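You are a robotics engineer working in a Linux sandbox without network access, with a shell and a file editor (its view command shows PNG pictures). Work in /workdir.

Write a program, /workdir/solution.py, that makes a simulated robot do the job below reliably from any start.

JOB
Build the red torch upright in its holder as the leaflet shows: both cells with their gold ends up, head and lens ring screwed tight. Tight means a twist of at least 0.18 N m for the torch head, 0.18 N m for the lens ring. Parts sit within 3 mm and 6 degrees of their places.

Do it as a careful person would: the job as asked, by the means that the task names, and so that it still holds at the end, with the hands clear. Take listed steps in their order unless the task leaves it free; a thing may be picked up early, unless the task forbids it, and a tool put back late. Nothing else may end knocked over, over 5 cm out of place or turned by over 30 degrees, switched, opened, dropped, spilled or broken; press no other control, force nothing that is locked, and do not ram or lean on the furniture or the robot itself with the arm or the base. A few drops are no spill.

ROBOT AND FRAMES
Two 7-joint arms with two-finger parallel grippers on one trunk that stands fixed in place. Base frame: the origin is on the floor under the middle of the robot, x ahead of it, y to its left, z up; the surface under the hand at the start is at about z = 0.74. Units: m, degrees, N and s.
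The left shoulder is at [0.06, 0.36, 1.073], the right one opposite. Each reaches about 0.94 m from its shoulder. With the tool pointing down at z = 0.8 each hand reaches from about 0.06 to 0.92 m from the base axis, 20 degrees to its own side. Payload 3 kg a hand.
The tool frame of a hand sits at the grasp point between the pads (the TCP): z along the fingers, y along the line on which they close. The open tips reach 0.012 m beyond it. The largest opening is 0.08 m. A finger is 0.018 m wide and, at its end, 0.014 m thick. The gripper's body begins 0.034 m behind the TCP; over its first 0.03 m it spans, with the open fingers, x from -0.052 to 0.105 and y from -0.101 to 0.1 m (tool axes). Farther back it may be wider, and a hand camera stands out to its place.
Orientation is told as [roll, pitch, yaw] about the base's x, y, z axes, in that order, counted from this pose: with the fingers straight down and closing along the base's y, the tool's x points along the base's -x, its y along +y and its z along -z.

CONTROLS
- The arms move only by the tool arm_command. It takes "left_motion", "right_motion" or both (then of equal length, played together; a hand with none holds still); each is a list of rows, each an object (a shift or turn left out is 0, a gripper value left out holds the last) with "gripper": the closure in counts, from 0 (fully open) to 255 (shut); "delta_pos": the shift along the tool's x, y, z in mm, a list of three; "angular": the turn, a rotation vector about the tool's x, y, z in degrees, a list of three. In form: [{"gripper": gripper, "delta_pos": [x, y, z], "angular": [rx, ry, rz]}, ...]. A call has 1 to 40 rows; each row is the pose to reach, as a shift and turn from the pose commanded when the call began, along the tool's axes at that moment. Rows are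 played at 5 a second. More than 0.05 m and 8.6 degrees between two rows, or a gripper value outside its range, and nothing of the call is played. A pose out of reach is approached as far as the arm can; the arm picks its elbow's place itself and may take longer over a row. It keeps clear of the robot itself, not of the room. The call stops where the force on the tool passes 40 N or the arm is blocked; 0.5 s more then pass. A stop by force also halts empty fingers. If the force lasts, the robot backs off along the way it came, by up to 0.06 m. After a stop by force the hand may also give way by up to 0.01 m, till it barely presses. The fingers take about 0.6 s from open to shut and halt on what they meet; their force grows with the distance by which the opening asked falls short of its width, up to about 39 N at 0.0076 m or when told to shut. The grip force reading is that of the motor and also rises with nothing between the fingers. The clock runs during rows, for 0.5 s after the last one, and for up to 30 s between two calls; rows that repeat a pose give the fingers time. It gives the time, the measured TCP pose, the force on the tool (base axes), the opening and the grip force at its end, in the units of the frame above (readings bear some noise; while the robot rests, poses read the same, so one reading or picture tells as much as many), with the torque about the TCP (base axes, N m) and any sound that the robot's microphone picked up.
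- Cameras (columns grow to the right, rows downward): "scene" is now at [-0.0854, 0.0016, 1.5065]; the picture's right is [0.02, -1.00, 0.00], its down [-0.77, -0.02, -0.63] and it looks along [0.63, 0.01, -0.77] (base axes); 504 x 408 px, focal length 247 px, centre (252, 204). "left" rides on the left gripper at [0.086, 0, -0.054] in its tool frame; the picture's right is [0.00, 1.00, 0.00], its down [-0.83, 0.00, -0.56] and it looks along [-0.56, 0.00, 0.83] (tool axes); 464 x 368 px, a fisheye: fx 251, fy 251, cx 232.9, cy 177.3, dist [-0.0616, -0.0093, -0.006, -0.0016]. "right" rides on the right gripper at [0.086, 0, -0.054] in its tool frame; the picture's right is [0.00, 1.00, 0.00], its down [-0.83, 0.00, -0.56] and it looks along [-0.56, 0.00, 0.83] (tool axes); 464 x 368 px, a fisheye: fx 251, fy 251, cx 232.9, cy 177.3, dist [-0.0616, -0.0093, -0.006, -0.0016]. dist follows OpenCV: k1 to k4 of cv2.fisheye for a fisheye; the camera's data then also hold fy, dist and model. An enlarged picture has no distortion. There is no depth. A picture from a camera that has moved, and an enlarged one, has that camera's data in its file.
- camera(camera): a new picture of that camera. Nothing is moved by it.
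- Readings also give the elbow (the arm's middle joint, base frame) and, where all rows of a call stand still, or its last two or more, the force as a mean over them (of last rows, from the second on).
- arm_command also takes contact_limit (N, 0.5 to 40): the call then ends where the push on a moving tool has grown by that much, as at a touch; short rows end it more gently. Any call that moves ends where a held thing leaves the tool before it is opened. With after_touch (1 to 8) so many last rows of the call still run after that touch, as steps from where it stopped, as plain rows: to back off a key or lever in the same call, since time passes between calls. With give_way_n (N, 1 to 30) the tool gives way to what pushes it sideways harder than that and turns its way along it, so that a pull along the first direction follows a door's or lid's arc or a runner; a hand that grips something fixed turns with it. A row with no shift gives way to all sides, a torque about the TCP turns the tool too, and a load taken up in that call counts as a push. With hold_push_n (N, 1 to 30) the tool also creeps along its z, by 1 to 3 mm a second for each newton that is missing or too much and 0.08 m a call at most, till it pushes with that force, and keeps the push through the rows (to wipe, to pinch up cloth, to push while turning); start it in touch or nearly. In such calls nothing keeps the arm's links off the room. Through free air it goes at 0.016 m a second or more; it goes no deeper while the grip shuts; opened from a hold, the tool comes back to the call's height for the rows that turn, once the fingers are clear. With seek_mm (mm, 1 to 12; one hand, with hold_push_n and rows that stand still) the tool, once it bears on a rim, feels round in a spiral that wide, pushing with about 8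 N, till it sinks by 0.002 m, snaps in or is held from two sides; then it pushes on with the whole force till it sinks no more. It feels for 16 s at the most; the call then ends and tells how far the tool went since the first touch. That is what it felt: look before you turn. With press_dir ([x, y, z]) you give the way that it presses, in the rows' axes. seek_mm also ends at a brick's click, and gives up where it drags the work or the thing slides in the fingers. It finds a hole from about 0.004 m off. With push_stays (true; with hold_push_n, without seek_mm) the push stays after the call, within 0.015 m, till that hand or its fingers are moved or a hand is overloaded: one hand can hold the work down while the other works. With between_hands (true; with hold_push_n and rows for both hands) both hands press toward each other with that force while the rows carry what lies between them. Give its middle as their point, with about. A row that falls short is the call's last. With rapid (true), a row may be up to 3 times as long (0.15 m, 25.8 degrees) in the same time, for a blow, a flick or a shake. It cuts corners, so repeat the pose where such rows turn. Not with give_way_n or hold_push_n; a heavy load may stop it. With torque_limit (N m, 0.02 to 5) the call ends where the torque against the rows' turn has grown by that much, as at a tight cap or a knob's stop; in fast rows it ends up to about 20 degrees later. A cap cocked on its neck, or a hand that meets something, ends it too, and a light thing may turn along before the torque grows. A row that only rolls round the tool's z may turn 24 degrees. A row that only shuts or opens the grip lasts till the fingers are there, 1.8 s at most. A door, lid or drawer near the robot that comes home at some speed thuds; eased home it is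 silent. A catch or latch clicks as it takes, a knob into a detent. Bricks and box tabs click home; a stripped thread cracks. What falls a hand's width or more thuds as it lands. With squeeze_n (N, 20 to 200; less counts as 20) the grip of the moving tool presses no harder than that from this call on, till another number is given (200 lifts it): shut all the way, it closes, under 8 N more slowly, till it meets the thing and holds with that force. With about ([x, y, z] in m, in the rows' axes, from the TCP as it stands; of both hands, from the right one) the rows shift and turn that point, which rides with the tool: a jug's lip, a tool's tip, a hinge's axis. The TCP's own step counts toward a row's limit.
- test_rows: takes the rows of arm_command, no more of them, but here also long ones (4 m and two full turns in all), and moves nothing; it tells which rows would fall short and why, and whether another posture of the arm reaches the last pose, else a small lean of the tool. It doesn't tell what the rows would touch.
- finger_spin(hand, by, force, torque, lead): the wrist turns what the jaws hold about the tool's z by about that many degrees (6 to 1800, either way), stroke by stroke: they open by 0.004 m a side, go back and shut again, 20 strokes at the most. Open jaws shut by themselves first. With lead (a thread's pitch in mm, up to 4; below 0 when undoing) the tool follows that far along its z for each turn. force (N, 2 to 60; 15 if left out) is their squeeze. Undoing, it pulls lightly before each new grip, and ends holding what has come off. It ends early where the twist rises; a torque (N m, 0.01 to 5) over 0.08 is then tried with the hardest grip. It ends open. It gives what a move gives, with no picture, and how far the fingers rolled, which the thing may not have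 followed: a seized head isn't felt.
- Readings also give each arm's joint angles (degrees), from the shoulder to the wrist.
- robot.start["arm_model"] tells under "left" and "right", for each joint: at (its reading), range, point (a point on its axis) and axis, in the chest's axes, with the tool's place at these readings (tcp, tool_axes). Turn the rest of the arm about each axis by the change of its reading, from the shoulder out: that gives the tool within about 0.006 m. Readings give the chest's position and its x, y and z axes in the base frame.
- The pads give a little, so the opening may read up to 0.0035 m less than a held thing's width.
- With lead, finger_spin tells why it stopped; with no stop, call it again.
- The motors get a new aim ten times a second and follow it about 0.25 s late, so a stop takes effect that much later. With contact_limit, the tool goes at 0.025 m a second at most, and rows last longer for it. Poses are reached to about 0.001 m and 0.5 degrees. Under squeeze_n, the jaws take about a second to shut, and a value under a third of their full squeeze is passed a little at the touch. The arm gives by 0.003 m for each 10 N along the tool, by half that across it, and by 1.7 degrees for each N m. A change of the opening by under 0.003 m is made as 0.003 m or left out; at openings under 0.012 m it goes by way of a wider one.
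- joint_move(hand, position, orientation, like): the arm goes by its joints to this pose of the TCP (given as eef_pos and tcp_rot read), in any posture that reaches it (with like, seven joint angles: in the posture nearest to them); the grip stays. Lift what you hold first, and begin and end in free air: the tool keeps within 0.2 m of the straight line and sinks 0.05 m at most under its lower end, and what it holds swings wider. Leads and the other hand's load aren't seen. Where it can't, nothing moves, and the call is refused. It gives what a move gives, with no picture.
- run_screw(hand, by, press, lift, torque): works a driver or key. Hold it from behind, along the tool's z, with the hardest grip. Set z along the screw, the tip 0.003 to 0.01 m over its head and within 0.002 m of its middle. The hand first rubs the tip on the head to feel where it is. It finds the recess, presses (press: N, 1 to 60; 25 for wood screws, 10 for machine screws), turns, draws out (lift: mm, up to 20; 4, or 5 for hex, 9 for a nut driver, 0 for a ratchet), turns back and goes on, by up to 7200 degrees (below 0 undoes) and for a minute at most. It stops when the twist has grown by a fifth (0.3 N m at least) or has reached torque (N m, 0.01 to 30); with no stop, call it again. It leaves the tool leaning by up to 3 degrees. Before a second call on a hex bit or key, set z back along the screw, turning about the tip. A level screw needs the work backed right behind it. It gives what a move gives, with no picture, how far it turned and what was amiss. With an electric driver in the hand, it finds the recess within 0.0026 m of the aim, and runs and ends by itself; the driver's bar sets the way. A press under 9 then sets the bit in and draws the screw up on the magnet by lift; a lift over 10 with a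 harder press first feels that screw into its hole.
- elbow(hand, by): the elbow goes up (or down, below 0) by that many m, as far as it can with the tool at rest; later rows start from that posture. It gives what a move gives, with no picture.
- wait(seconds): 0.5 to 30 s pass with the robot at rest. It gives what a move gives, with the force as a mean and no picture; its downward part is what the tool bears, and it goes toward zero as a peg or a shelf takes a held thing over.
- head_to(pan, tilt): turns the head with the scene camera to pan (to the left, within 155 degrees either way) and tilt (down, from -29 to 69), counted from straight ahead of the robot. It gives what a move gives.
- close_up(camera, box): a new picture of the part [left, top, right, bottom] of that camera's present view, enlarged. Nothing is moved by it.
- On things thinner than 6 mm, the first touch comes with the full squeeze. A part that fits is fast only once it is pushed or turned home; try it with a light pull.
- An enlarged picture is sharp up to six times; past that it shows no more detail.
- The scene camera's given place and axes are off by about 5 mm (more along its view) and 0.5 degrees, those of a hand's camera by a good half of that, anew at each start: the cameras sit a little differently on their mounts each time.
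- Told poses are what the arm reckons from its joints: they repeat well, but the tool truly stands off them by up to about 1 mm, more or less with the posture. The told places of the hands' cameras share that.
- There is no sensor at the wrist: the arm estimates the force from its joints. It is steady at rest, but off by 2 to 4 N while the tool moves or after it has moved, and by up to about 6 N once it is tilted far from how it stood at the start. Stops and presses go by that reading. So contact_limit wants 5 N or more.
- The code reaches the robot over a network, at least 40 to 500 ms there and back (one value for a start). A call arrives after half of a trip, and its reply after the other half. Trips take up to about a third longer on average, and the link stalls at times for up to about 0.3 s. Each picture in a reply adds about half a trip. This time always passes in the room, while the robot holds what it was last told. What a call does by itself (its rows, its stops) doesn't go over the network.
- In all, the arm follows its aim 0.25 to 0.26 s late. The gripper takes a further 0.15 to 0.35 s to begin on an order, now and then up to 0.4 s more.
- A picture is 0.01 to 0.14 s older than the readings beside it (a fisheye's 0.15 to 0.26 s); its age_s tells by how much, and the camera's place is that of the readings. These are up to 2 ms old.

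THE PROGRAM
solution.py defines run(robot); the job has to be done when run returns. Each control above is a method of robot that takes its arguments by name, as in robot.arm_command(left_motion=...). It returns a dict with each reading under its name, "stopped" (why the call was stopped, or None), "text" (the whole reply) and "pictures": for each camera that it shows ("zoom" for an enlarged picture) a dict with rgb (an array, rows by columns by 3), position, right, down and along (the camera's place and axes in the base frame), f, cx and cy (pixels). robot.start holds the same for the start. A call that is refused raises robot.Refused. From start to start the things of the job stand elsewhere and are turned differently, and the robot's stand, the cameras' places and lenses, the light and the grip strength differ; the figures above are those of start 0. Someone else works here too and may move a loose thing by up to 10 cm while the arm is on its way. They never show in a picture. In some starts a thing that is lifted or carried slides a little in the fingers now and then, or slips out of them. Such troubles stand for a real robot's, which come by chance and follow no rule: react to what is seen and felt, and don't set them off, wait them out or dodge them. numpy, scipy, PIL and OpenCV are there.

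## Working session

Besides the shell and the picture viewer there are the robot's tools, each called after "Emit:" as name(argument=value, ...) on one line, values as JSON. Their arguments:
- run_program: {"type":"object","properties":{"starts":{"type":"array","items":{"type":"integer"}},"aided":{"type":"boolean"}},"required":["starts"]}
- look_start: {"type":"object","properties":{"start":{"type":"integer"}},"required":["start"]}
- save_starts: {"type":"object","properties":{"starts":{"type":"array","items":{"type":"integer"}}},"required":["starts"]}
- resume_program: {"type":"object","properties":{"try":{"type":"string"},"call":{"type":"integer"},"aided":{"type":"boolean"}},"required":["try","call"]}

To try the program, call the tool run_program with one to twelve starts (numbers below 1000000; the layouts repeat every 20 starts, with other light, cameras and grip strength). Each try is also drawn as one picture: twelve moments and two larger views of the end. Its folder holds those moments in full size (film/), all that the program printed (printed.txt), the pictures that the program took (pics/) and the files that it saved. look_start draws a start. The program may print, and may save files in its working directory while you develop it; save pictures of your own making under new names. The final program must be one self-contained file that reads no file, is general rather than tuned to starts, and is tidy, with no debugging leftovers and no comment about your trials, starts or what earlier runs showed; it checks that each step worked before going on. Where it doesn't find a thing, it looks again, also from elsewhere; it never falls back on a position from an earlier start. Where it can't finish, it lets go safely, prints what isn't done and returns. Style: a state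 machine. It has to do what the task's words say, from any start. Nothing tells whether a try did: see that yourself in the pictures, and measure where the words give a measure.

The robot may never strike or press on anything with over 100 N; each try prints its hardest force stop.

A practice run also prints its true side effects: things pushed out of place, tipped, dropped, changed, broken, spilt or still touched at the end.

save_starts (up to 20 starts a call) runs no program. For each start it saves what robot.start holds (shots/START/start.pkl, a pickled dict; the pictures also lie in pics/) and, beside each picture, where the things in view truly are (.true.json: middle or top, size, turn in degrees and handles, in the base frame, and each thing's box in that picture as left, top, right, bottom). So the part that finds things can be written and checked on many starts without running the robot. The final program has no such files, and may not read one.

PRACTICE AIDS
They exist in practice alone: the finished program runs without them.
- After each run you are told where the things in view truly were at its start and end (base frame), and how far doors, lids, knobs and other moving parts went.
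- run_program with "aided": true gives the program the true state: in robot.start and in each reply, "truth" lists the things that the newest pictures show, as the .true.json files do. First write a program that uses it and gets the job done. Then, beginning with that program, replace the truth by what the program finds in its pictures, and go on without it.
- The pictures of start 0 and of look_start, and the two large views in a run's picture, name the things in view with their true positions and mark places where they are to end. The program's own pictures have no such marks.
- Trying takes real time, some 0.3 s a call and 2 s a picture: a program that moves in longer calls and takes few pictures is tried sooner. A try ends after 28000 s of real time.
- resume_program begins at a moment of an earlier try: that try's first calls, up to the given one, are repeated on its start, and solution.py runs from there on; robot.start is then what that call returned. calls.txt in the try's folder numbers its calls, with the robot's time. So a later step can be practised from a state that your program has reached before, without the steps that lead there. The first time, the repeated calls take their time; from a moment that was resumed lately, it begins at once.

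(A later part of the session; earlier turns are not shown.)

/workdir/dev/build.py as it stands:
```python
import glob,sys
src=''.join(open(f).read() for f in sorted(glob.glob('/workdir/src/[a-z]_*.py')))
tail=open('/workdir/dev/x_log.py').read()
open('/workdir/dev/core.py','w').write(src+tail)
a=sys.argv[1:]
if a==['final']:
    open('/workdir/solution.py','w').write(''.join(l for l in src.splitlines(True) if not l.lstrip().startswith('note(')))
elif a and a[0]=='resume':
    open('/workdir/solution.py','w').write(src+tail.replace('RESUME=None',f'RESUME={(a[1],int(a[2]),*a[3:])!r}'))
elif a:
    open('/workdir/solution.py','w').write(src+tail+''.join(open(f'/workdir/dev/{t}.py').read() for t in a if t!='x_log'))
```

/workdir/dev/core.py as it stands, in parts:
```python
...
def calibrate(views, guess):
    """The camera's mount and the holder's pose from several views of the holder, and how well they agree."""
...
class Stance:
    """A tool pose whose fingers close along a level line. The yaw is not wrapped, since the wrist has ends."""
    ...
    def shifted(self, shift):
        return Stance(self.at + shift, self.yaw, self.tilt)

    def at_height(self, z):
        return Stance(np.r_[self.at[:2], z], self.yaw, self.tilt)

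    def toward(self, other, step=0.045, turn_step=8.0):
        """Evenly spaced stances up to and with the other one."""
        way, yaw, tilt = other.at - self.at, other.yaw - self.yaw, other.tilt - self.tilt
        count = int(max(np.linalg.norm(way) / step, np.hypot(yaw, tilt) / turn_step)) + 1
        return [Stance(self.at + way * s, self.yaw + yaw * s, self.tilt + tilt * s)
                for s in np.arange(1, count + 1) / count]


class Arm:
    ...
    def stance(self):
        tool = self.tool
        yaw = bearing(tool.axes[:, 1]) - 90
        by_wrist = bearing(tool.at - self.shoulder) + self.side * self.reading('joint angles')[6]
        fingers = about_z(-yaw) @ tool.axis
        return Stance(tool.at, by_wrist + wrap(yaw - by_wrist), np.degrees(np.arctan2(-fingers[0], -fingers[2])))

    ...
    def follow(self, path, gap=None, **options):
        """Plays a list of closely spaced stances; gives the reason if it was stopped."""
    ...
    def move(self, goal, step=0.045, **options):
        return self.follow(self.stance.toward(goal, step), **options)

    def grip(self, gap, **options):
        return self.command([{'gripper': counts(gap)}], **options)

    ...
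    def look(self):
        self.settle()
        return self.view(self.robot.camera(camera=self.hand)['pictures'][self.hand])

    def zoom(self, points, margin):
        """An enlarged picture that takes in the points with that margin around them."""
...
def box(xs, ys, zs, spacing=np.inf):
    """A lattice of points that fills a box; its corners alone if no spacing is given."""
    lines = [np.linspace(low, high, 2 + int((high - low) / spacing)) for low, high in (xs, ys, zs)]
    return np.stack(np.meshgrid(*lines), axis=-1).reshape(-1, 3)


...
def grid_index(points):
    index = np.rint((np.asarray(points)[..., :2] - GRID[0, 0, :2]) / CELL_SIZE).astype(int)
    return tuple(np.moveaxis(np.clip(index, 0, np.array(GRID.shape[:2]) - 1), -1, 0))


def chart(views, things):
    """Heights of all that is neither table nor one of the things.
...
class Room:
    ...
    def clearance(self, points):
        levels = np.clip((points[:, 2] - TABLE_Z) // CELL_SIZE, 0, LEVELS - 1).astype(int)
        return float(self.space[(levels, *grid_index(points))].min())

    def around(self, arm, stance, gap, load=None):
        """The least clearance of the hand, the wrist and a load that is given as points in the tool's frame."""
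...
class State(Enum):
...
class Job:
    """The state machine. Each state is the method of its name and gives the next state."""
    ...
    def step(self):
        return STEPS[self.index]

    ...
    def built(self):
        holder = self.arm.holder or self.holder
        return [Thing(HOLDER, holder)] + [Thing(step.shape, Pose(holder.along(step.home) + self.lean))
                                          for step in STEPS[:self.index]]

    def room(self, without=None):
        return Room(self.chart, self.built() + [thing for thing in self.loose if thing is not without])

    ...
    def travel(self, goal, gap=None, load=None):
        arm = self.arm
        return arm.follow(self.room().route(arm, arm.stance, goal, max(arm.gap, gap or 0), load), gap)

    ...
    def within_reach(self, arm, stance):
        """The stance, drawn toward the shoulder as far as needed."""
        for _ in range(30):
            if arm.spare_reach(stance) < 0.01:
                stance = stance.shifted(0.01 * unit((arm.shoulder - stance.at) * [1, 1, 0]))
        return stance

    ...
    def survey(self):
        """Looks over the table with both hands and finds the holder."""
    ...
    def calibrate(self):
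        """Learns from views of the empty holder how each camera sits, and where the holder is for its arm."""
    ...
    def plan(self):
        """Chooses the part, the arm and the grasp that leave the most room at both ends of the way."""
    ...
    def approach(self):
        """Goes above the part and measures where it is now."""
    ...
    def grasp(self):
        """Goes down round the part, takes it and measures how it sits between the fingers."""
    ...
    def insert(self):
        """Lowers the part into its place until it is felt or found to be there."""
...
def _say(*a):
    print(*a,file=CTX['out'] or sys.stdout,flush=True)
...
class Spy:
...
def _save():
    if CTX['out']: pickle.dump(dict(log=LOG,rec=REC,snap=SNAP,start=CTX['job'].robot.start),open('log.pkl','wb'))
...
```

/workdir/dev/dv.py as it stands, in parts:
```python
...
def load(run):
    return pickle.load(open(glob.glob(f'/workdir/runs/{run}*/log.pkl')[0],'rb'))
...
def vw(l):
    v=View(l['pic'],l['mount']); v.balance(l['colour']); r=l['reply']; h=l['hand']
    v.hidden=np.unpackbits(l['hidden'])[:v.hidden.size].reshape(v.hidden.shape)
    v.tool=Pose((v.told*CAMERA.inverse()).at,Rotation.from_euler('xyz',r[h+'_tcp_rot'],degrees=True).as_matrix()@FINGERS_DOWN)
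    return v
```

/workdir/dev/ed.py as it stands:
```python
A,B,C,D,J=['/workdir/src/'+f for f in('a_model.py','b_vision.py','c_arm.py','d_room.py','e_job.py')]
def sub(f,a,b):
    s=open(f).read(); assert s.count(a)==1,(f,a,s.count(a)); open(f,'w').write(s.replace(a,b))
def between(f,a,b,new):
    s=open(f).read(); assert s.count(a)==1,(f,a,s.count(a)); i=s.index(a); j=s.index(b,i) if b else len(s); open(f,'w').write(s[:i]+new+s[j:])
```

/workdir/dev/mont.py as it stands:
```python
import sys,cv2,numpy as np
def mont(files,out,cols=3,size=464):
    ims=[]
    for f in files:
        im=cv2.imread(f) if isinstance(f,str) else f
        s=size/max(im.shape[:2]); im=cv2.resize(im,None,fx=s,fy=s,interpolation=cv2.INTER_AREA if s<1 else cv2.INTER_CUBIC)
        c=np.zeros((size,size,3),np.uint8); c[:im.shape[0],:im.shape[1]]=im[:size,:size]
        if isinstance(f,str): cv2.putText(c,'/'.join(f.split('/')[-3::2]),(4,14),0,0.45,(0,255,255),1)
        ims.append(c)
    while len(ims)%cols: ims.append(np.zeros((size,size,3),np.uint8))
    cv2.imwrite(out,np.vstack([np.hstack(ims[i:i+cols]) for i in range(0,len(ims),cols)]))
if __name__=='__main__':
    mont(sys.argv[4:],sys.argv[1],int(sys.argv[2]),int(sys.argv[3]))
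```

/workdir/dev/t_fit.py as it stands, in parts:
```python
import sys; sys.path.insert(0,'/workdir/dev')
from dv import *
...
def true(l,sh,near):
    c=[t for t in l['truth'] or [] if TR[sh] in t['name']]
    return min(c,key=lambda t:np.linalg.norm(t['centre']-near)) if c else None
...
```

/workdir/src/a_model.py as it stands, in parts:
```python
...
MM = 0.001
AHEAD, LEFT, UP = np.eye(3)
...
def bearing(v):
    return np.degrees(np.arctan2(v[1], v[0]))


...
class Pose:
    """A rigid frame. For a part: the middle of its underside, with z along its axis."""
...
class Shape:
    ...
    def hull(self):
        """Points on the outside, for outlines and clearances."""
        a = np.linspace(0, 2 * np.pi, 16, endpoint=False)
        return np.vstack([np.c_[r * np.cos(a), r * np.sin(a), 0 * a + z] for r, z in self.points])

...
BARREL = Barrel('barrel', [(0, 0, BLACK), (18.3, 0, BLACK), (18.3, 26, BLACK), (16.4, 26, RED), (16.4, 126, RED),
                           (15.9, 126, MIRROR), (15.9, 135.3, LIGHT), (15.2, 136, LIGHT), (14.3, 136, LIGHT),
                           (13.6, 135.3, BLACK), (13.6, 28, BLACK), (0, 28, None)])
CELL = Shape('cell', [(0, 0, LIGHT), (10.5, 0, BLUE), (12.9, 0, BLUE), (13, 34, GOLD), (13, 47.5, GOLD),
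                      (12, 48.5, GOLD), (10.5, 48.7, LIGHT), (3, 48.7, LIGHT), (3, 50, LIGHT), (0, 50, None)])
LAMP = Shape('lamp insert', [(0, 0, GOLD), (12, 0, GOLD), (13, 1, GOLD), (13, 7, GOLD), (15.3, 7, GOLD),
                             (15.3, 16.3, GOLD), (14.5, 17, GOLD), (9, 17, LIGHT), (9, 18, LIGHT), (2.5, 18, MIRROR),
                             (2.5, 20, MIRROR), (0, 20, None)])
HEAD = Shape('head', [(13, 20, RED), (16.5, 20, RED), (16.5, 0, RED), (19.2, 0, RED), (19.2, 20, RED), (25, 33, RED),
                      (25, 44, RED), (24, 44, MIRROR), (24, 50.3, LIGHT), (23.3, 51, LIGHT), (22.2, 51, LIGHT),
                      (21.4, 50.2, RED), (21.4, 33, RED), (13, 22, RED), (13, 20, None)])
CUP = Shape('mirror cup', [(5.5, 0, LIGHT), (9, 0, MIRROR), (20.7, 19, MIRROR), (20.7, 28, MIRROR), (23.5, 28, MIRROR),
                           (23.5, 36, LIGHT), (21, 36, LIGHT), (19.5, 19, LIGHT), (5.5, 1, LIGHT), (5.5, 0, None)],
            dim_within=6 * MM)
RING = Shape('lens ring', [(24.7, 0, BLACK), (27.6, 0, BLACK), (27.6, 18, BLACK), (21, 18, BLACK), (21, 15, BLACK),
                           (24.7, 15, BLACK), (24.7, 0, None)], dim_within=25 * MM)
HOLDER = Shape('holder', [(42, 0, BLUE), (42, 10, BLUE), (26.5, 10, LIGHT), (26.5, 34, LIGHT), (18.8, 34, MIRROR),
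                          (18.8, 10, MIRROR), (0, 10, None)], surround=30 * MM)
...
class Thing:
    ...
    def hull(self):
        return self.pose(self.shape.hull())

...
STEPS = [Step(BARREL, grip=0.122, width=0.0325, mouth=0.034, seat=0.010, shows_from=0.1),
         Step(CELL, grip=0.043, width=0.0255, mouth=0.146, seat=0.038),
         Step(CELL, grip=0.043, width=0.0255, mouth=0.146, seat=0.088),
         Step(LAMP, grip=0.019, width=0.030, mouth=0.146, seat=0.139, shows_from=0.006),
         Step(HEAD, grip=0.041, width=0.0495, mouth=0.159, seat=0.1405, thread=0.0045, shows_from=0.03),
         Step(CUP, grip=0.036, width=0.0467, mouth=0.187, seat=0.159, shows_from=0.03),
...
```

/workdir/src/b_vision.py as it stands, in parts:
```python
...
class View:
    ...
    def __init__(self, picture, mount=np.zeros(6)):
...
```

View /workdir/view/a.png

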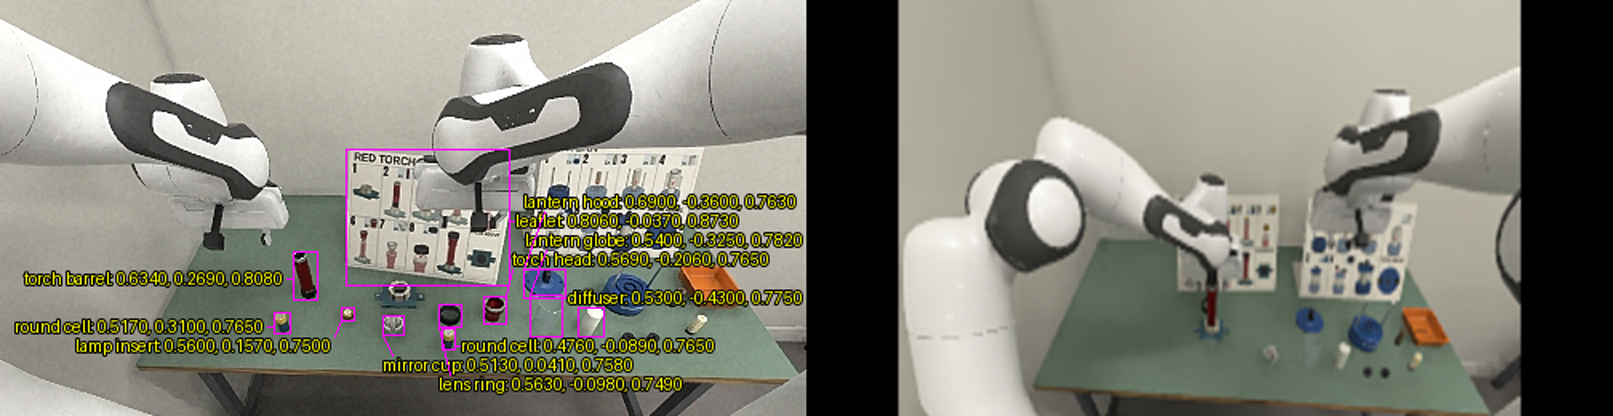

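```bash
cd /workdir && cat > dev/x_drop.py <<'EOF'

TR={BARREL:'barrel',CELL:'cell',LAMP:'lamp',HEAD:'head',CUP:'cup',RING:'ring'}
def run(robot):
    CTX['out']=open('dbg.txt','w')
    j=Job(Spy(robot)); CTX['job']=j
    rng=np.random.default_rng(int(abs(robot.start['left_eef_pos'][0])*1e4))
    try:
        j.survey(); j.calibrate()
        Job.built=lambda s:[Thing(HOLDER,s.arm.holder)]
        Job.missing=lambda s:[]
        Job.look_around=lambda s,spots:None
        done=[]
        for i in (6,5,3,4,1,0):
            j.index=i; j.tries=0
            if j.plan() is not State.APPROACH or j.approach() is not State.GRASP or j.grasp() is not State.CARRY: continue
            arm=j.arm; sh=j.step.shape; room=j.room(); load=j.held(sh.hull())
            spots=[np.array([x,y,0.76]) for x in np.arange(.44,.6,.02) for y in arm.side*np.arange(-.1,.42,.02)]
            spot=max(spots,key=lambda p:min(room.clearance(p[None]+box((-.001,.001),(-.001,.001),(-.019,-.018))*0+np.array([0,0,0.0]))*0+min(np.linalg.norm((p-t.middle)[:2]) for t in j.built()+j.loose),.16)-.1*abs(p[0]-.5)-10*(j.chart[grid_index(p+box((-.07,.07),(-.07,.07),(0,0),.02))]!=0).mean())
            tilt=rng.choice([15,45,70,90])
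            g=Stance(spot+(0.07+(sh is BARREL)*.08)*UP,bearing(spot-arm.shoulder),0)
            j.travel(g.shifted(.1*UP),load=load)
            g=Stance(g.at,g.yaw,tilt)
            while room.around(arm,g,.08,load)<.025: g=g.shifted(.01*UP)
            up=Stance(arm.stance.at,g.yaw,tilt); up.at[2]=max(up.at[2],g.at[2])
            arm.follow(arm.stance.toward(up)+up.toward(g))
            arm.grip(.08); arm.move(up); arm.move(Stance(up.at_height(1.0).at,g.yaw+rng.uniform(-60,60),10))
            CTX['state']='WIDE'; arm.look()
            c=[t for t in CTX['truth'] if TR[sh] in t['name']]
            if not c: _say('gone',sh.name); continue
            t=min(c,key=lambda t:np.linalg.norm(np.array(t['centre'])-spot)); m=np.array(t['centre'])
            _say('REST',sh.name,'released',tilt,round(g.at[2]-.74,3),'went',round(np.linalg.norm((m-spot)[:2]),3),t)
            j.part=Thing(sh,Pose(m-sh.height/2*UP)); j.loose.append(j.part)
            if m[2]<.73 or m[0]>.85 or m[0]<.3: continue
            arm.zoom(m,sh.height/2+.03)
            for k in range(2):
                j.travel(j.within_reach(arm,Stance(np.r_[m[:2],.84+.06*(sh is BARREL)],bearing(m-arm.shoulder)+arm.side*rng.uniform(-120,60))))
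                CTX['state']='NEAR'; arm.zoom(m,np.hypot(sh.radius,sh.height/2)+.016)
    finally: _save()
EOF
python3 dev/build.py x_drop
```

```text
(no output)
```

Emit:
run_program(starts=[1,2,4,6,9,10,11,13], aided=true)

```text
start 1: the program ran to its end; ended at 207 s after 126 calls; force stops 0; side effects: ht head on the floor; ht bezel on the floor; picture: runs/019_start1/film.png
truly, at the start (base frame, m): torch barrel middle [0.499, -0.051, 0.808], turned -113.0 degrees; round cell middle [0.629, 0.114, 0.765], turned -12.0 degrees; round cell middle [0.695, -0.108, 0.765], turned 158.0 degrees; lamp insert middle [0.711, 0.133, 0.75], turned 90.0 degrees; mirror cup middle [0.682, 0.034, 0.758], turned -135.0 degrees; torch head middle [0.444, -0.223, 0.765], turned 7.0 degrees; lens ring middle [0.568, -0.128, 0.749], turned 21.0 degrees; lantern globe middle [0.54, -0.375, 0.782], turned -90.0 degrees; diffuser middle [0.53, -0.48, 0.775], turned -90.0 degrees; leaflet middle [0.9, 0.035, 0.873], turned -102.0 degrees; lantern hood middle [0.69, -0.41, 0.763], turned -90.0 degrees; thumb nut middle [0.5, -0.57, 0.748], turned -90.0 degrees; lantern base middle [0.63, -0.6, 0.815], turned -90.0 degrees; thumb nut middle [0.5, -0.63, 0.748], turned -90.0 degrees
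truly, at the end (base frame, m): torch barrel middle [0.46, 0.03, 0.757], turned -48.0 degrees; round cell middle [0.415, -0.199, 0.753], turned -70.0 degrees; round cell middle [0.695, -0.108, 0.765], turned 158.0 degrees; lamp insert middle [0.753, 0.086, 0.75], turned 82.0 degrees; mirror cup middle [0.432, 0.055, 0.757], turned 121.0 degrees; torch head middle [0.527, -0.299, 0.023], turned -90.0 degrees; lens ring middle [0.65, -0.136, 0.009], turned -89.0 degrees; lantern globe middle [0.54, -0.375, 0.782], turned -90.0 degrees; leaflet middle [0.9, 0.035, 0.873], turned -102.0 degrees

start 2: the program ran to its end; ended at 247 s after 139 calls; force stops 0; side effects: ht barrel was dropped, not set down; ht cell0 was dropped, not set down; picture: runs/019_start2/film.png
truly, at the start (base frame, m): torch barrel middle [0.408, 0.288, 0.808], turned 126.0 degrees; round cell middle [0.42, -0.046, 0.765], turned 15.0 degrees; round cell middle [0.584, 0.188, 0.765], turned -160.0 degrees; lamp insert middle [0.383, 0.041, 0.75], turned -66.0 degrees; mirror cup middle [0.487, 0.089, 0.758], turned -31.0 degrees; torch head middle [0.566, -0.14, 0.765], turned 84.0 degrees; lens ring middle [0.57, -0.055, 0.749], turned 35.0 degrees; lantern globe middle [0.44, -0.325, 0.782], turned -90.0 degrees; lantern hood middle [0.59, -0.36, 0.763], turned -90.0 degrees; diffuser middle [0.43, -0.43, 0.775], turned -90.0 degrees; leaflet middle [0.801, 0.058, 0.873], turned -105.0 degrees
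truly, at the end (base frame, m): torch barrel middle [0.444, 0.206, 0.757], turned -113.0 degrees; round cell middle [0.567, -0.028, 0.753], turned 90.0 degrees; round cell middle [0.584, 0.188, 0.765], turned -160.0 degrees; lamp insert middle [0.424, -0.206, 0.75], turned -114.0 degrees; mirror cup middle [0.487, 0.089, 0.758], turned -31.0 degrees; torch head middle [0.604, 0.05, 0.763], turned 113.0 degrees; lens ring middle [0.495, 0.398, 0.749], turned 90.0 degrees; lantern hood middle [0.59, -0.36, 0.763], turned -90.0 degrees; lantern globe middle [0.44, -0.325, 0.782], turned -90.0 degrees; diffuser middle [0.43, -0.43, 0.775], turned -90.0 degrees; lantern base middle [0.53, -0.55, 0.815], turned -90.0 degrees; leaflet middle [0.799, -0.55, 0.873], turned -90.0 degrees; leaflet middle [0.804, 0.058, 0.873], turned -104.0 degrees; thumb nut middle [0.4, -0.52, 0.748], turned -90.0 degrees

start 4: the program ran to its end; ended at 197 s after 104 calls; force stops 0; side effects: none; picture: runs/019_start4/film.png
truly, at the start (base frame, m): torch barrel middle [0.692, -0.141, 0.808], turned -75.0 degrees; round cell middle [0.67, 0.195, 0.765], turned 37.0 degrees; round cell middle [0.657, 0.013, 0.765], turned 148.0 degrees; lamp insert middle [0.463, -0.025, 0.75], turned -6.0 degrees; mirror cup middle [0.666, -0.269, 0.758], turned 162.0 degrees; torch head middle [0.545, -0.229, 0.765], turned -31.0 degrees; lens ring middle [0.391, -0.148, 0.749], turned -156.0 degrees; lantern globe middle [0.49, -0.425, 0.782], turned -90.0 degrees; diffuser middle [0.48, -0.53, 0.775], turned -90.0 degrees; lantern hood middle [0.64, -0.46, 0.763], turned -90.0 degrees; thumb nut middle [0.45, -0.62, 0.748], turned -90.0 degrees; leaflet middle [0.874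, -0.08, 0.873], turned -91.0 degrees
truly, at the end (base frame, m):

start 6: the program ran to its end; ended at 230 s after 131 calls; force stops 0; side effects: ht barrel on the floor; ht head on the floor; ht cup on the floor; ht bezel on the floor; picture: runs/019_start6/film.png
truly, at the start (base frame, m): torch barrel middle [0.62, 0.134, 0.808], turned -80.0 degrees; round cell middle [0.557, 0.221, 0.765], turned -167.0 degrees; round cell middle [0.797, 0.295, 0.765], turned 27.0 degrees; lamp insert middle [0.799, -0.074, 0.75], turned -67.0 degrees; mirror cup middle [0.716, 0.177, 0.758], turned -13.0 degrees; torch head middle [0.601, -0.123, 0.765], turned -147.0 degrees; lens ring middle [0.66, -0.217, 0.749], turned -164.0 degrees; lantern globe middle [0.64, -0.325, 0.782], turned -90.0 degrees; diffuser middle [0.63, -0.43, 0.775], turned -90.0 degrees
truly, at the end (base frame, m): torch barrel middle [0.265, 0.218, 0.017], turned -75.0 degrees; round cell middle [0.519, 0.294, 0.753], turned 84.0 degrees; round cell middle [0.797, 0.295, 0.765], turned 27.0 degrees; lamp insert middle [0.544, -0.024, 0.75], turned -22.0 degrees; mirror cup middle [0.38, 0.248, 0.017], turned -112.0 degrees; torch head middle [0.289, 0.478, 0.023], turned 0.0 degrees; lens ring middle [0.266, -0.099, 0.009], turned 84.0 degrees; lantern globe middle [0.64, -0.325, 0.782], turned -90.0 degrees; diffuser middle [0.63, -0.43, 0.775], turned -90.0 degrees; thumb nut middle [0.6, -0.52, 0.748], turned -90.0 degrees; lantern hood middle [0.79, -0.36, 0.763], turned -90.0 degrees; lantern base middle [0.73, -0.55, 0.815], turned -90.0 degrees; thumb nut middle [0.6, -0.58, 0.748], turned -90.0 degrees

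start 9: the program ran to its end; ended at 252 s after 137 calls; force stops 0; side effects: none; picture: runs/019_start9/film.png
truly, at the start (base frame, m): torch barrel middle [0.469, -0.119, 0.808], turned -177.0 degrees; round cell middle [0.443, -0.063, 0.765], turned 25.0 degrees; round cell middle [0.558, 0.013, 0.765], turned -31.0 degrees; lamp insert middle [0.682, 0.033, 0.75], turned 158.0 degrees; mirror cup middle [0.586, -0.232, 0.758], turned -169.0 degrees; torch head middle [0.6, 0.097, 0.765], turned -175.0 degrees; lens ring middle [0.56, -0.319, 0.749], turned -117.0 degrees; lantern globe middle [0.49, -0.425, 0.782], turned -90.0 degrees; diffuser middle [0.48, -0.53, 0.775], turned -90.0 degrees; lantern hood middle [0.64, -0.46, 0.763], turned -90.0 degrees; leaflet middle [0.842, -0.021, 0.873], turned -89.0 degrees; thumb nut middle [0.45, -0.62, 0.748], turned -90.0 degrees; lantern base middle [0.58, -0.65, 0.815], turned -90.0 degrees; thumb nut middle [0.45, -0.68, 0.748], turned -90.0 degrees
truly, at the end (base frame, m): torch barrel middle [0.634, 0.131, 0.757], turned 122.0 degrees; round cell middle [0.443, -0.063, 0.765], turned 25.0 degrees; round cell middle [0.719, 0.17, 0.753], turned 32.0 degrees; lamp insert middle [0.362, 0.122, 0.723], turned 70.0 degrees; mirror cup middle [0.642, -0.315, 0.758], turned -167.0 degrees; torch head middle [0.443, 0.054, 0.763], turned 157.0 degrees; lens ring middle [0.475, -0.326, 0.749], turned -119.0 degrees; leaflet middle [0.842, -0.021, 0.873], turned -89.0 degrees

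start 10: the program ran to its end; ended at 225 s after 141 calls; force stops 0; side effects: ht cup on the floor; ht bezel on the floor; picture: runs/019_start10/film.png
truly, at the start (base frame, m): torch barrel middle [0.47, -0.124, 0.808], turned -110.0 degrees; round cell middle [0.749, -0.155, 0.765], turned 172.0 degrees; round cell middle [0.516, 0.174, 0.765], turned 142.0 degrees; lamp insert middle [0.636, 0.109, 0.75], turned 77.0 degrees; mirror cup middle [0.573, -0.165, 0.758], turned -99.0 degrees; torch head middle [0.478, -0.025, 0.765], turned 151.0 degrees; lens ring middle [0.515, -0.277, 0.749], turned -15.0 degrees; lantern globe middle [0.54, -0.425, 0.782], turned -90.0 degrees; lantern hood middle [0.69, -0.46, 0.763], turned -90.0 degrees; diffuser middle [0.53, -0.53, 0.775], turned -90.0 degrees; thumb nut middle [0.5, -0.62, 0.748], turned -90.0 degrees; lantern base middle [0.63, -0.65, 0.815], turned -90.0 degrees
truly, at the end (base frame, m): torch barrel middle [0.421, 0.067, 0.757], turned -159.0 degrees; round cell middle [0.71, -0.127, 0.765], turned -177.0 degrees; round cell middle [0.516, 0.174, 0.765], turned 142.0 degrees; lamp insert middle [0.465, -0.288, 0.75], turned 59.0 degrees; mirror cup middle [-0.261, -0.373, 0.017], turned 150.0 degrees; torch head middle [0.644, 0.144, 0.763], turned 133.0 degrees; lens ring middle [0.145, -0.324, 0.009], turned -86.0 degrees

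start 11: the program ran to its end; ended at 262 s after 141 calls; force stops 0; side effects: ht pill on the floor; ht cup on the floor; picture: runs/019_start11/film.png
truly, at the start (base frame, m): torch barrel middle [0.54, -0.127, 0.808], turned -72.0 degrees; round cell middle [0.608, -0.184, 0.765], turned -115.0 degrees; round cell middle [0.665, -0.163, 0.765], turned -66.0 degrees; lamp insert middle [0.693, 0.061, 0.75], turned 98.0 degrees; mirror cup middle [0.767, 0.003, 0.758], turned 82.0 degrees; torch head middle [0.761, -0.324, 0.765], turned -121.0 degrees; lens ring middle [0.632, -0.328, 0.749], turned 44.0 degrees; lantern globe middle [0.59, -0.425, 0.782], turned -90.0 degrees; diffuser middle [0.58, -0.53, 0.775], turned -90.0 degrees; thumb nut middle [0.55, -0.62, 0.748], turned -90.0 degrees; lantern hood middle [0.74, -0.46, 0.763], turned -90.0 degrees; leaflet middle [0.973, -0.033, 0.873], turned -106.0 degrees; thumb nut middle [0.55, -0.68, 0.748], turned -90.0 degrees
truly, at the end (base frame, m): torch barrel middle [0.557, -0.131, 0.757], turned -78.0 degrees; round cell middle [0.608, -0.184, 0.765], turned -115.0 degrees; round cell middle [0.594, 0.01, 0.753], turned -56.0 degrees; lamp insert middle [0.707, -0.326, 0.01], turned 73.0 degrees; mirror cup middle [0.306, -0.158, 0.017], turned 38.0 degrees; torch head middle [0.528, -0.299, 0.763], turned -78.0 degrees; lens ring middle [0.502, 0.088, 0.749], turned 66.0 degrees; lantern globe middle [0.59, -0.425, 0.782], turned -90.0 degrees; lantern hood middle [0.74, -0.46, 0.763], turned -90.0 degrees; diffuser middle [0.58, -0.53, 0.775], turned -90.0 degrees; leaflet middle [0.973, -0.033, 0.873], turned -106.0 degrees

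start 13: the program ran to its end; ended at 230 s after 145 calls; force stops 0; side effects: ht barrel was dropped, not set down; ht cell0 was dropped, not set down; picture: runs/019_start13/film.png
truly, at the start (base frame, m): torch barrel middle [0.793, 0.07, 0.808], turned 69.0 degrees; round cell middle [0.697, -0.196, 0.765], turned 2.0 degrees; round cell middle [0.669, 0.222, 0.765], turned -22.0 degrees; lamp insert middle [0.726, 0.285, 0.75], turned 171.0 degrees; mirror cup middle [0.681, 0.095, 0.758], turned -176.0 degrees; torch head middle [0.84, -0.1, 0.765], turned -21.0 degrees; lens ring middle [0.615, -0.092, 0.749], turned 19.0 degrees; lantern globe middle [0.64, -0.375, 0.782], turned -90.0 degrees; diffuser middle [0.63, -0.48, 0.775], turned -90.0 degrees
truly, at the end (base frame, m): torch barrel middle [0.62, 0.083, 0.757], turned 75.0 degrees; round cell middle [0.561, -0.261, 0.765], turned -12.0 degrees; round cell middle [0.669, 0.222, 0.765], turned -22.0 degrees; lamp insert middle [0.57, 0.359, 0.755], turned 123.0 degrees; mirror cup middle [0.689, 0.174, 0.757], turned 160.0 degrees; torch head middle [0.657, 0.271, 0.763], turned 89.0 degrees; lens ring middle [0.556, -0.148, 0.749], turned 23.0 degrees; lantern globe middle [0.64, -0.375, 0.782], turned -90.0 degrees; diffuser middle [0.63, -0.48, 0.775], turned -90.0 degrees; lantern hood middle [0.79, -0.41, 0.763], turned -90.0 degrees; thumb nut middle [0.6, -0.57, 0.748], turned -90.0 degrees; leaflet middle [1.035, 0.025, 0.873], turned -83.0 degrees; lantern base middle [0.73, -0.6, 0.815], turned -90.0 degrees; thumb nut middle [0.6, -0.63, 0.748], turned -90.0 degrees
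```

```bash
cd /workdir && grep -h -E "^REST|gone|leant|short" runs/019_*/dbg.txt | sed -E "s/\{'name.*'centre'//; s/'size'[^]]*\], //; s/, 'foot.*//" | sort | cut -c1-150
```

```text
   [104 200s arm_command] right hand out of reach, approached as far as the arm can: row 5 (row 5: the arm is stretched; short by 0.001 m and 7.0 degr
   [105 194s arm_command] right hand out of reach, approached as far as the arm can: row 9 (row 9: the arm is stretched; short by 0.011 m and 7.0 degr
   [106 203s arm_command] right hand out of reach, approached as far as the arm can: row 1 (row 1: the arm is stretched; short by 0.002 m and 7.0 degr
   [107 197s arm_command] right hand out of reach, approached as far as the arm can: row 1 (row 1: the arm is stretched; short by 0.011 m and 7.0 degr
   [108 183s arm_command] right hand out of reach, approached as far as the arm can: row 7 (row 7: the arm is stretched; short by 0.002 m and 8.0 degr
   [110 186s arm_command] right hand out of reach, approached as far as the arm can: row 1 (row 1: the arm is stretched; short by 0.002 m and 8.0 degr
   [111 188s arm_command] right hand out of reach, approached as far as the arm can: row 12 (row 12: the arm is stretched; short by 0.002 m and 9.0 de
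   [113 191s arm_command] right hand out of reach, approached as far as the arm can: row 1 (row 1: the arm is stretched; short by 0.001 m and 4.0 degr
   [125 234s arm_command] right hand out of reach, approached as far as the arm can: row 4 (row 4: the arm is stretched; short by 0.0 m and 8.0 degree
   [126 224s arm_command] left hand out of reach, approached as far as the arm can: row 9 (row 9: the arm is stretched; short by 0.0 m and 6.0 degrees
   [127 237s arm_command] right hand out of reach, approached as far as the arm can: row 1 (row 1: the arm is stretched; short by 0.0 m and 8.0 degree
   [128 226s arm_command] left hand out of reach, approached as far as the arm can: row 1 (row 1: the arm is stretched; short by 0.001 m and 6.0 degre
   [38 85s arm_command] right hand out of reach, approached as far as the arm can: row 5 (row 5: the arm would meet the other arm; short by 0.0 m and 
   [38 88s arm_command] right hand out of reach, approached as far as the arm can: row 6 (row 6: the arm is stretched; short by 0.001 m and 9.0 degree
   [40 87s arm_command] right hand out of reach, approached as far as the arm can: row 1 (row 1: the arm would meet the other arm; short by 0.0 m and 
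   [40 90s arm_command] right hand out of reach, approached as far as the arm can: row 1 (row 1: the arm is stretched; short by 0.0 m and 8.0 degrees)
   [41 91s arm_command] right hand out of reach, approached as far as the arm can: row 2 (row 2: the arm would meet the other arm; short by 0.009 m an
   [46 98s arm_command] right hand out of reach, approached as far as the arm can: row 5 (row 5: the arm is stretched; short by 0.0 m and 6.0 degrees)
   [48 100s arm_command] right hand out of reach, approached as far as the arm can: row 1 (row 1: the arm is stretched; short by 0.0 m and 7.0 degrees
   [52 110s arm_command] right hand out of reach, approached as far as the arm can: row 6 (row 6: the arm is stretched; short by 0.001 m and 9.0 degre
   [54 113s arm_command] right hand out of reach, approached as far as the arm can: row 1 (row 1: the arm is stretched; short by 0.0 m and 8.0 degrees
   [54 116s arm_command] left hand out of reach, approached as far as the arm can: row 12 (row 12: the arm is stretched; short by 0.002 m and 4.0 degr
   [56 118s arm_command] left hand out of reach, approached as far as the arm can: row 1 (row 1: the arm is stretched; short by 0.003 m and 4.0 degree
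   [62 134s arm_command] right hand out of reach, approached as far as the arm can: row 6 (row 6: the arm would meet the other arm; short by 0.0 m and
   [64 136s arm_command] right hand out of reach, approached as far as the arm can: row 1 (row 1: the arm would meet the other arm; short by 0.0 m and
   [83 168s arm_command] right hand out of reach, approached as far as the arm can: row 5 (row 5: the arm would meet the other arm; short by 0.0 m and
   [84 161s arm_command] right hand out of reach, approached as far as the arm can: row 9 (row 9: the arm is stretched; short by 0.011 m and 7.0 degre
   [85 170s arm_command] right hand out of reach, approached as far as the arm can: row 1 (row 1: the arm would meet the other arm; short by 0.0 m and
   [86 164s arm_command] right hand out of reach, approached as far as the arm can: row 1 (row 1: the arm is stretched; short by 0.011 m and 7.0 degre
   [87 155s arm_command] right hand out of reach, approached as far as the arm can: row 9 (row 9: the arm is stretched; short by 0.0 m and 7.0 degrees
   [89 157s arm_command] right hand out of reach, approached as far as the arm can: row 1 (row 1: the arm is stretched; short by 0.001 m and 7.0 degre
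   [90 161s arm_command] right hand out of reach, approached as far as the arm can: row 6 (row 6: the arm is stretched; short by 0.002 m and 10.0 degr
   [91 177s arm_command] left hand out of reach, approached as far as the arm can: row 12 (row 12: the arm is stretched; short by 0.001 m and 4.0 degr
   [92 163s arm_command] right hand out of reach, approached as far as the arm can: row 1 (row 1: the arm is stretched; short by 0.0 m and 8.0 degrees
   [93 179s arm_command] left hand out of reach, approached as far as the arm can: row 1 (row 1: the arm is stretched; short by 0.002 m and 3.0 degree
REST barrel released 15 0.17 went 0.089 : [0.421, 0.067, 0.757], 'yaw': -159.0, 'tilt': 91
REST barrel released 45 0.17 went 0.046 : [0.62, 0.083, 0.757], 'yaw': 75.0, 'tilt': 91
REST barrel released 45 0.17 went 0.048 : [0.557, -0.131, 0.757], 'yaw': -78.0, 'tilt': 91
REST barrel released 45 0.17 went 0.062 : [0.634, 0.131, 0.757], 'yaw': 122.0, 'tilt': 91
REST barrel released 45 0.17 went 0.092 : [0.46, 0.03, 0.757], 'yaw': -48.0, 'tilt': 91
REST barrel released 70 0.17 went 0.034 : [0.444, 0.206, 0.757], 'yaw': -113.0, 'tilt': 91
REST barrel released 70 0.17 went 0.325 : [0.265, 0.218, 0.017], 'yaw': -75.0, 'tilt': 91
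REST cell released 15 0.09 went 0.061 : [0.519, 0.294, 0.753], 'yaw': 84.0, 'tilt': 90
REST cell released 15 0.12 went 0.068 : [0.415, -0.199, 0.753], 'yaw': -70.0, 'tilt': 90
REST cell released 45 0.09 went 0.017 : [0.594, 0.01, 0.753], 'yaw': -56.0, 'tilt': 90
REST cell released 45 0.09 went 0.155 : [0.516, 0.174, 0.765], 'yaw': 142.0, 'tilt': 0
REST cell released 45 0.09 went 0.156 : [0.719, 0.17, 0.753], 'yaw': 32.0, 'tilt': 90
REST cell released 70 0.3 went 0.113 : [0.567, -0.028, 0.753], 'yaw': 90.0, 'tilt': 90
REST cell released 90 0.14 went 0.019 : [0.561, -0.261, 0.765], 'yaw': -12.0, 'tilt': 0
REST head released 15 0.09 went 0.083 : [0.527, -0.299, 0.023], 'yaw': -90.0, 'tilt': 81
REST head released 45 0.11 went 0.008 : [0.528, -0.299, 0.763], 'yaw': -78.0, 'tilt': 81
REST head released 70 0.09 went 0.059 : [0.443, 0.054, 0.763], 'yaw': 157.0, 'tilt': 81
REST head released 70 0.3 went 0.192 : [0.604, 0.05, 0.763], 'yaw': 113.0, 'tilt': 81
REST head released 90 0.09 went 0.307 : [0.289, 0.478, 0.023], 'yaw': 0.0, 'tilt': 81
REST head released 90 0.12 went 0.19 : [0.644, 0.144, 0.763], 'yaw': 133.0, 'tilt': 81
REST head released 90 0.19 went 0.225 : [0.657, 0.271, 0.763], 'yaw': 89.0, 'tilt': 81
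REST lamp insert released 15 0.09 went 0.189 : [0.707, -0.326, 0.01], 'yaw': 73.0, 'tilt': 0
REST lamp insert released 45 0.1 went 0.017 : [0.424, -0.206, 0.75], 'yaw': -114.0, 'tilt': 0
REST lamp insert released 45 0.11 went 0.036 : [0.465, -0.288, 0.75], 'yaw': 59.0, 'tilt': 0
REST lamp insert released 45 0.12 went 0.043 : [0.544, -0.024, 0.75], 'yaw': -22.0, 'tilt': 0
REST lamp insert released 70 0.09 went 0.01 : [0.57, 0.359, 0.755], 'yaw': 123.0, 'tilt': 70
REST lamp insert released 90 0.12 went 0.086 : [0.366, 0.057, 0.735], 'yaw': 78.0, 'tilt': 176
REST lens ring released 15 0.09 went 0.022 : [0.502, 0.088, 0.749], 'yaw': 66.0, 'tilt': 0
REST lens ring released 15 0.09 went 0.025 : [0.495, 0.398, 0.749], 'yaw': 90.0, 'tilt': 0
REST lens ring released 45 0.11 went 0.338 : [0.145, -0.324, 0.009], 'yaw': -86.0, 'tilt': 180
REST lens ring released 45 0.12 went 0.329 : [0.266, -0.099, 0.009], 'yaw': 84.0, 'tilt': 0
REST lens ring released 70 0.09 went 0.291 : [0.65, -0.136, 0.009], 'yaw': -89.0, 'tilt': 180
REST lens ring released 90 0.15 went 0.036 : [0.475, -0.326, 0.749], 'yaw': -119.0, 'tilt': 180
REST mirror cup released 15 0.09 went 0.011 : [0.472, 0.093, 0.757], 'yaw': -81.0, 'tilt': 59
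REST mirror cup released 45 0.09 went 0.144 : [0.689, 0.174, 0.757], 'yaw': 160.0, 'tilt': 59
REST mirror cup released 70 0.13 went 0.767 : [-0.261, -0.373, 0.017], 'yaw': 150.0, 'tilt': 59
REST mirror cup released 90 0.09 went 0.24 : [0.38, 0.248, 0.017], 'yaw': -112.0, 'tilt': 59
REST mirror cup released 90 0.14 went 0.257 : [0.306, -0.158, 0.017], 'yaw': 38.0, 'tilt': 59
gone barrel
gone cell
gone head
gone lens ring
gone mirror cup
```

```bash
cd /workdir && cat > dev/t_rest.py <<'EOF'
import sys; sys.path.insert(0,'/workdir/dev')
from dv import *
from t_fit import true
ims={}
for f in sorted(glob.glob('runs/019*/log.pkl')):
    D=pickle.load(open(f,'rb'))
    for l in D['log']:
        if l['state']!='NEAR': continue
        sh=STEPS[l['index']].shape; t=true(l,sh,l['part'][0])
        if not t or np.linalg.norm(t['centre']-l['part'][0]-sh.height/2*UP)>.015: continue
        im=np.clip(vw(l).image*130,0,255).astype(np.uint8)[...,::-1].copy()
        cv2.putText(im,f"{t['tilt']} {f.split('/')[1][9:]}",(6,40),0,1.3,(0,255,255),3)
        ims.setdefault((sh.name,round(t['tilt']/25)),[]).append(im)
print({k:len(v) for k,v in ims.items()})
mont([i for k in sorted(ims) for i in ims[k][:3] if k[1] or 'ring' in k[0]],'view/a.png',7,220)
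EOF
python3 dev/t_rest.py
```

```text
{('mirror cup', 2): 4, ('cell', 4): 10, ('barrel', 4): 12, ('lamp insert', 0): 6, ('head', 3): 10, ('cell', 0): 4, ('lens ring', 0): 4, ('lamp insert', 3): 2, ('lens ring', 7): 2}
```

View /workdir/view/a.png

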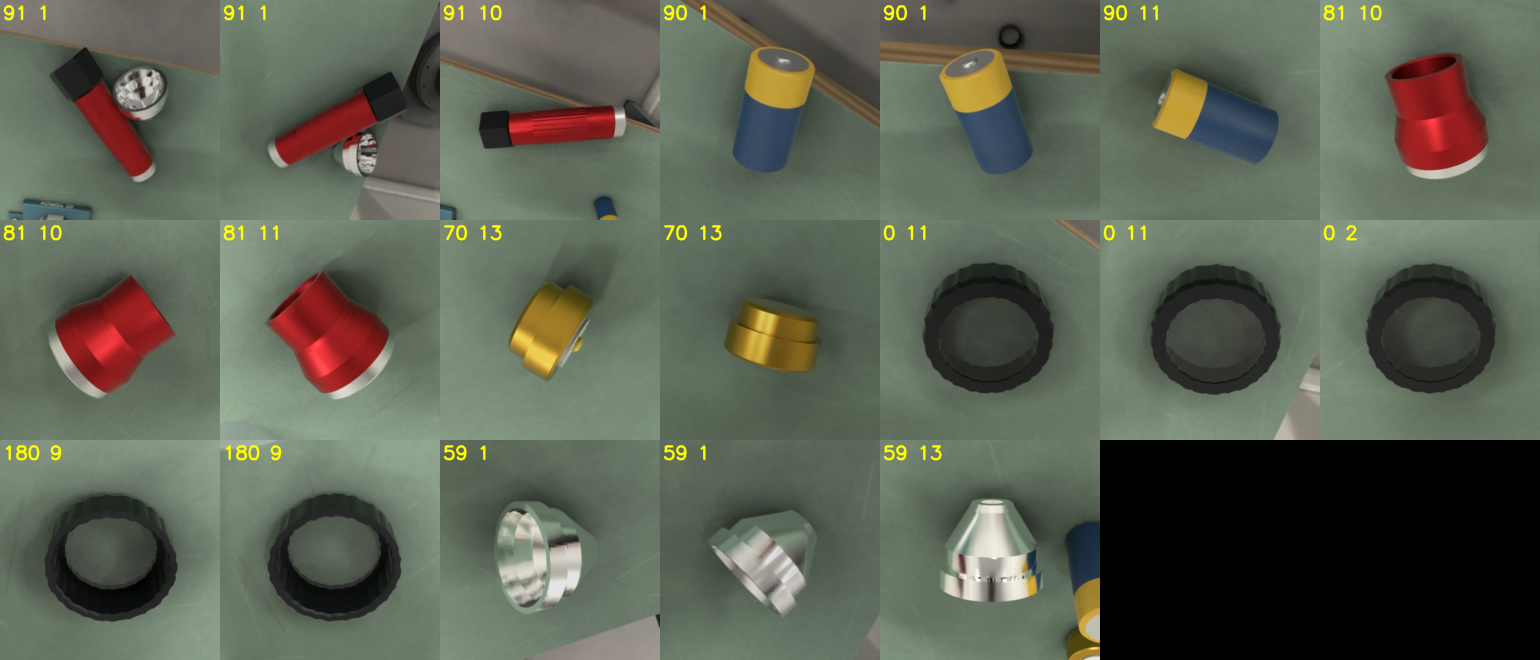

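```bash
cd /workdir && cp -r src src_018 && sed -n '/^def edge_cues/,/^class View/p' src/b_vision.py && python3 - <<'EOF'
import sys; sys.path.insert(0,'dev')
from ed import *
between(A,"    def __init__(self, name, profile, surround","    def hull(self):",'''    def __init__(self, name, profile, waist=0, heel=None, surround=5 * MM, dim_within=2 * MM):
        self.name = name
        self.waist = waist * MM                 # the height on it at which it is taken when it lies
        self.heel = (heel or waist) * MM        # the same when it stands on its head
        self.surround = surround                # how far out from its outline the table shows
        self.dim_within = dim_within            # edges within this radius are too faint to be of use
        self.points = np.array([p[:2] for p in profile], float) * MM
        self.colours = np.array([p[2] for p in profile[:-1]])
        self.radius, self.height = self.points.max(axis=0)
        leans = np.radians(np.arange(181))
        self.rise = ((self.points - [0, self.height / 2]) @ [np.sin(leans), -np.cos(leans)]).max(axis=0)
        self.rests = sorted({self.settles(lean) for lean in range(181)})

    def settles(self, lean):
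        """The lean from upright at which it comes to rest from a given one; rise is its middle's height."""
        lower = min((lean, max(lean - 1, 0), min(lean + 1, 180)), key=self.rise.__getitem__)
        return lean if lower == lean else self.settles(lower)

    def width(self, height):
        """The diameter that pads meet at this height."""
        return 2 * self.points[np.abs(self.points[:, 1] - height) < 13 * MM, 0].max()

''')
EOF
python3 dev/build.py; python3 - <<'EOF'
import sys; sys.path.insert(0,'/workdir/dev')
from dv import *
for s in (BARREL,CELL,LAMP,HEAD,CUP,RING): print(s.name,s.rests,(s.rise[s.rests]*1e3).round(1),[l for l in range(180) if s.settles(l)!=s.settles(l+1)])
D=load('019_start13')
for l in D['log'][-1:]:
    for t in l['truth']: print(t)
EOF
```

```text
def edge_cues(image):
    """For each of the named colours, a measure that rises across an edge into that colour."""
    cues = colour_shares(image)
    cues[..., LIGHT] = 2 * image.min(axis=-1)
    cues[..., BLACK] = -np.log(image.max(axis=-1) + 0.05)
    return cues


class View:
barrel [0, 91, 180] [68.  17.6 68. ] [15, 167]
cell [0, 90, 171, 180] [25.  13.  25.2 25. ] [27, 152, 173]
lamp insert [0, 69, 90, 180] [10.  15.4 15.3 10. ] [55, 78, 112]
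head [0, 80, 180] [25.5 23.3 25.5] [36, 137]
mirror cup [0, 58, 180] [18.  17.2 18. ] [26, 127]
lens ring [0, 90, 180] [ 9.  27.6  9. ] [71, 108]
{'name': 'torch barrel', 'centre': [0.62, 0.083, 0.757], 'size': [0.04, 0.035, 0.136], 'yaw': 75.0, 'tilt': 91, 'foot_top_z': [0.73, 0.784]}
{'name': 'round cell', 'centre': [0.561, -0.261, 0.765], 'size': [0.026, 0.026, 0.05], 'yaw': -12.0, 'tilt': 0, 'foot_top_z': [0.74, 0.79]}
{'name': 'round cell', 'centre': [0.669, 0.222, 0.765], 'size': [0.026, 0.026, 0.05], 'yaw': -22.0, 'tilt': 0, 'foot_top_z': [0.74, 0.79]}
{'name': 'lamp insert', 'centre': [0.57, 0.359, 0.755], 'size': [0.031, 0.031, 0.02], 'yaw': 123.0, 'tilt': 70, 'foot_top_z': [0.732, 0.778]}
{'name': 'mirror cup', 'centre': [0.689, 0.174, 0.757], 'size': [0.047, 0.047, 0.036], 'yaw': 160.0, 'tilt': 59, 'foot_top_z': [0.719, 0.795]}
{'name': 'torch head', 'centre': [0.657, 0.271, 0.763], 'size': [0.05, 0.05, 0.051], 'yaw': 89.0, 'tilt': 81, 'foot_top_z': [0.725, 0.802]}
{'name': 'lens ring', 'centre': [0.556, -0.148, 0.749], 'size': [0.056, 0.056, 0.018], 'yaw': 23.0, 'tilt': 0, 'foot_top_z': [0.74, 0.758]}
{'name': 'lantern globe', 'centre': [0.64, -0.375, 0.782], 'size': [0.058, 0.058, 0.085], 'yaw': -90.0, 'tilt': 0, 'foot_top_z': [0.74, 0.825]}
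{'name': 'diffuser', 'centre': [0.63, -0.48, 0.775], 'size': [0.036, 0.036, 0.07], 'yaw': -90.0, 'tilt': 0, 'foot_top_z': [0.74, 0.81]}
{'name': 'lantern hood', 'centre': [0.79, -0.41, 0.763], 'size': [0.108, 0.108, 0.047], 'yaw': -90.0, 'tilt': 0, 'foot_top_z': [0.74, 0.787]}
{'name': 'thumb nut', 'centre': [0.6, -0.57, 0.748], 'size': [0.026, 0.026, 0.017], 'yaw': -90.0, 'tilt': 0, 'foot_top_z': [0.74, 0.757]}
{'name': 'leaflet', 'centre': [1.035, 0.025, 0.873], 'size': [0.42, 0.193, 0.265], 'yaw': -83.0, 'tilt': 0, 'foot_top_z': [0.74, 1.005]}
{'name': 'lantern base', 'centre': [0.73, -0.6, 0.815], 'size': [0.108, 0.108, 0.151], 'yaw': -90.0, 'tilt': 0, 'foot_top_z': [0.74, 0.891]}
{'name': 'thumb nut', 'centre': [0.6, -0.63, 0.748], 'size': [0.026, 0.026, 0.017], 'yaw': -90.0, 'tilt': 0, 'foot_top_z': [0.74, 0.757]}
```

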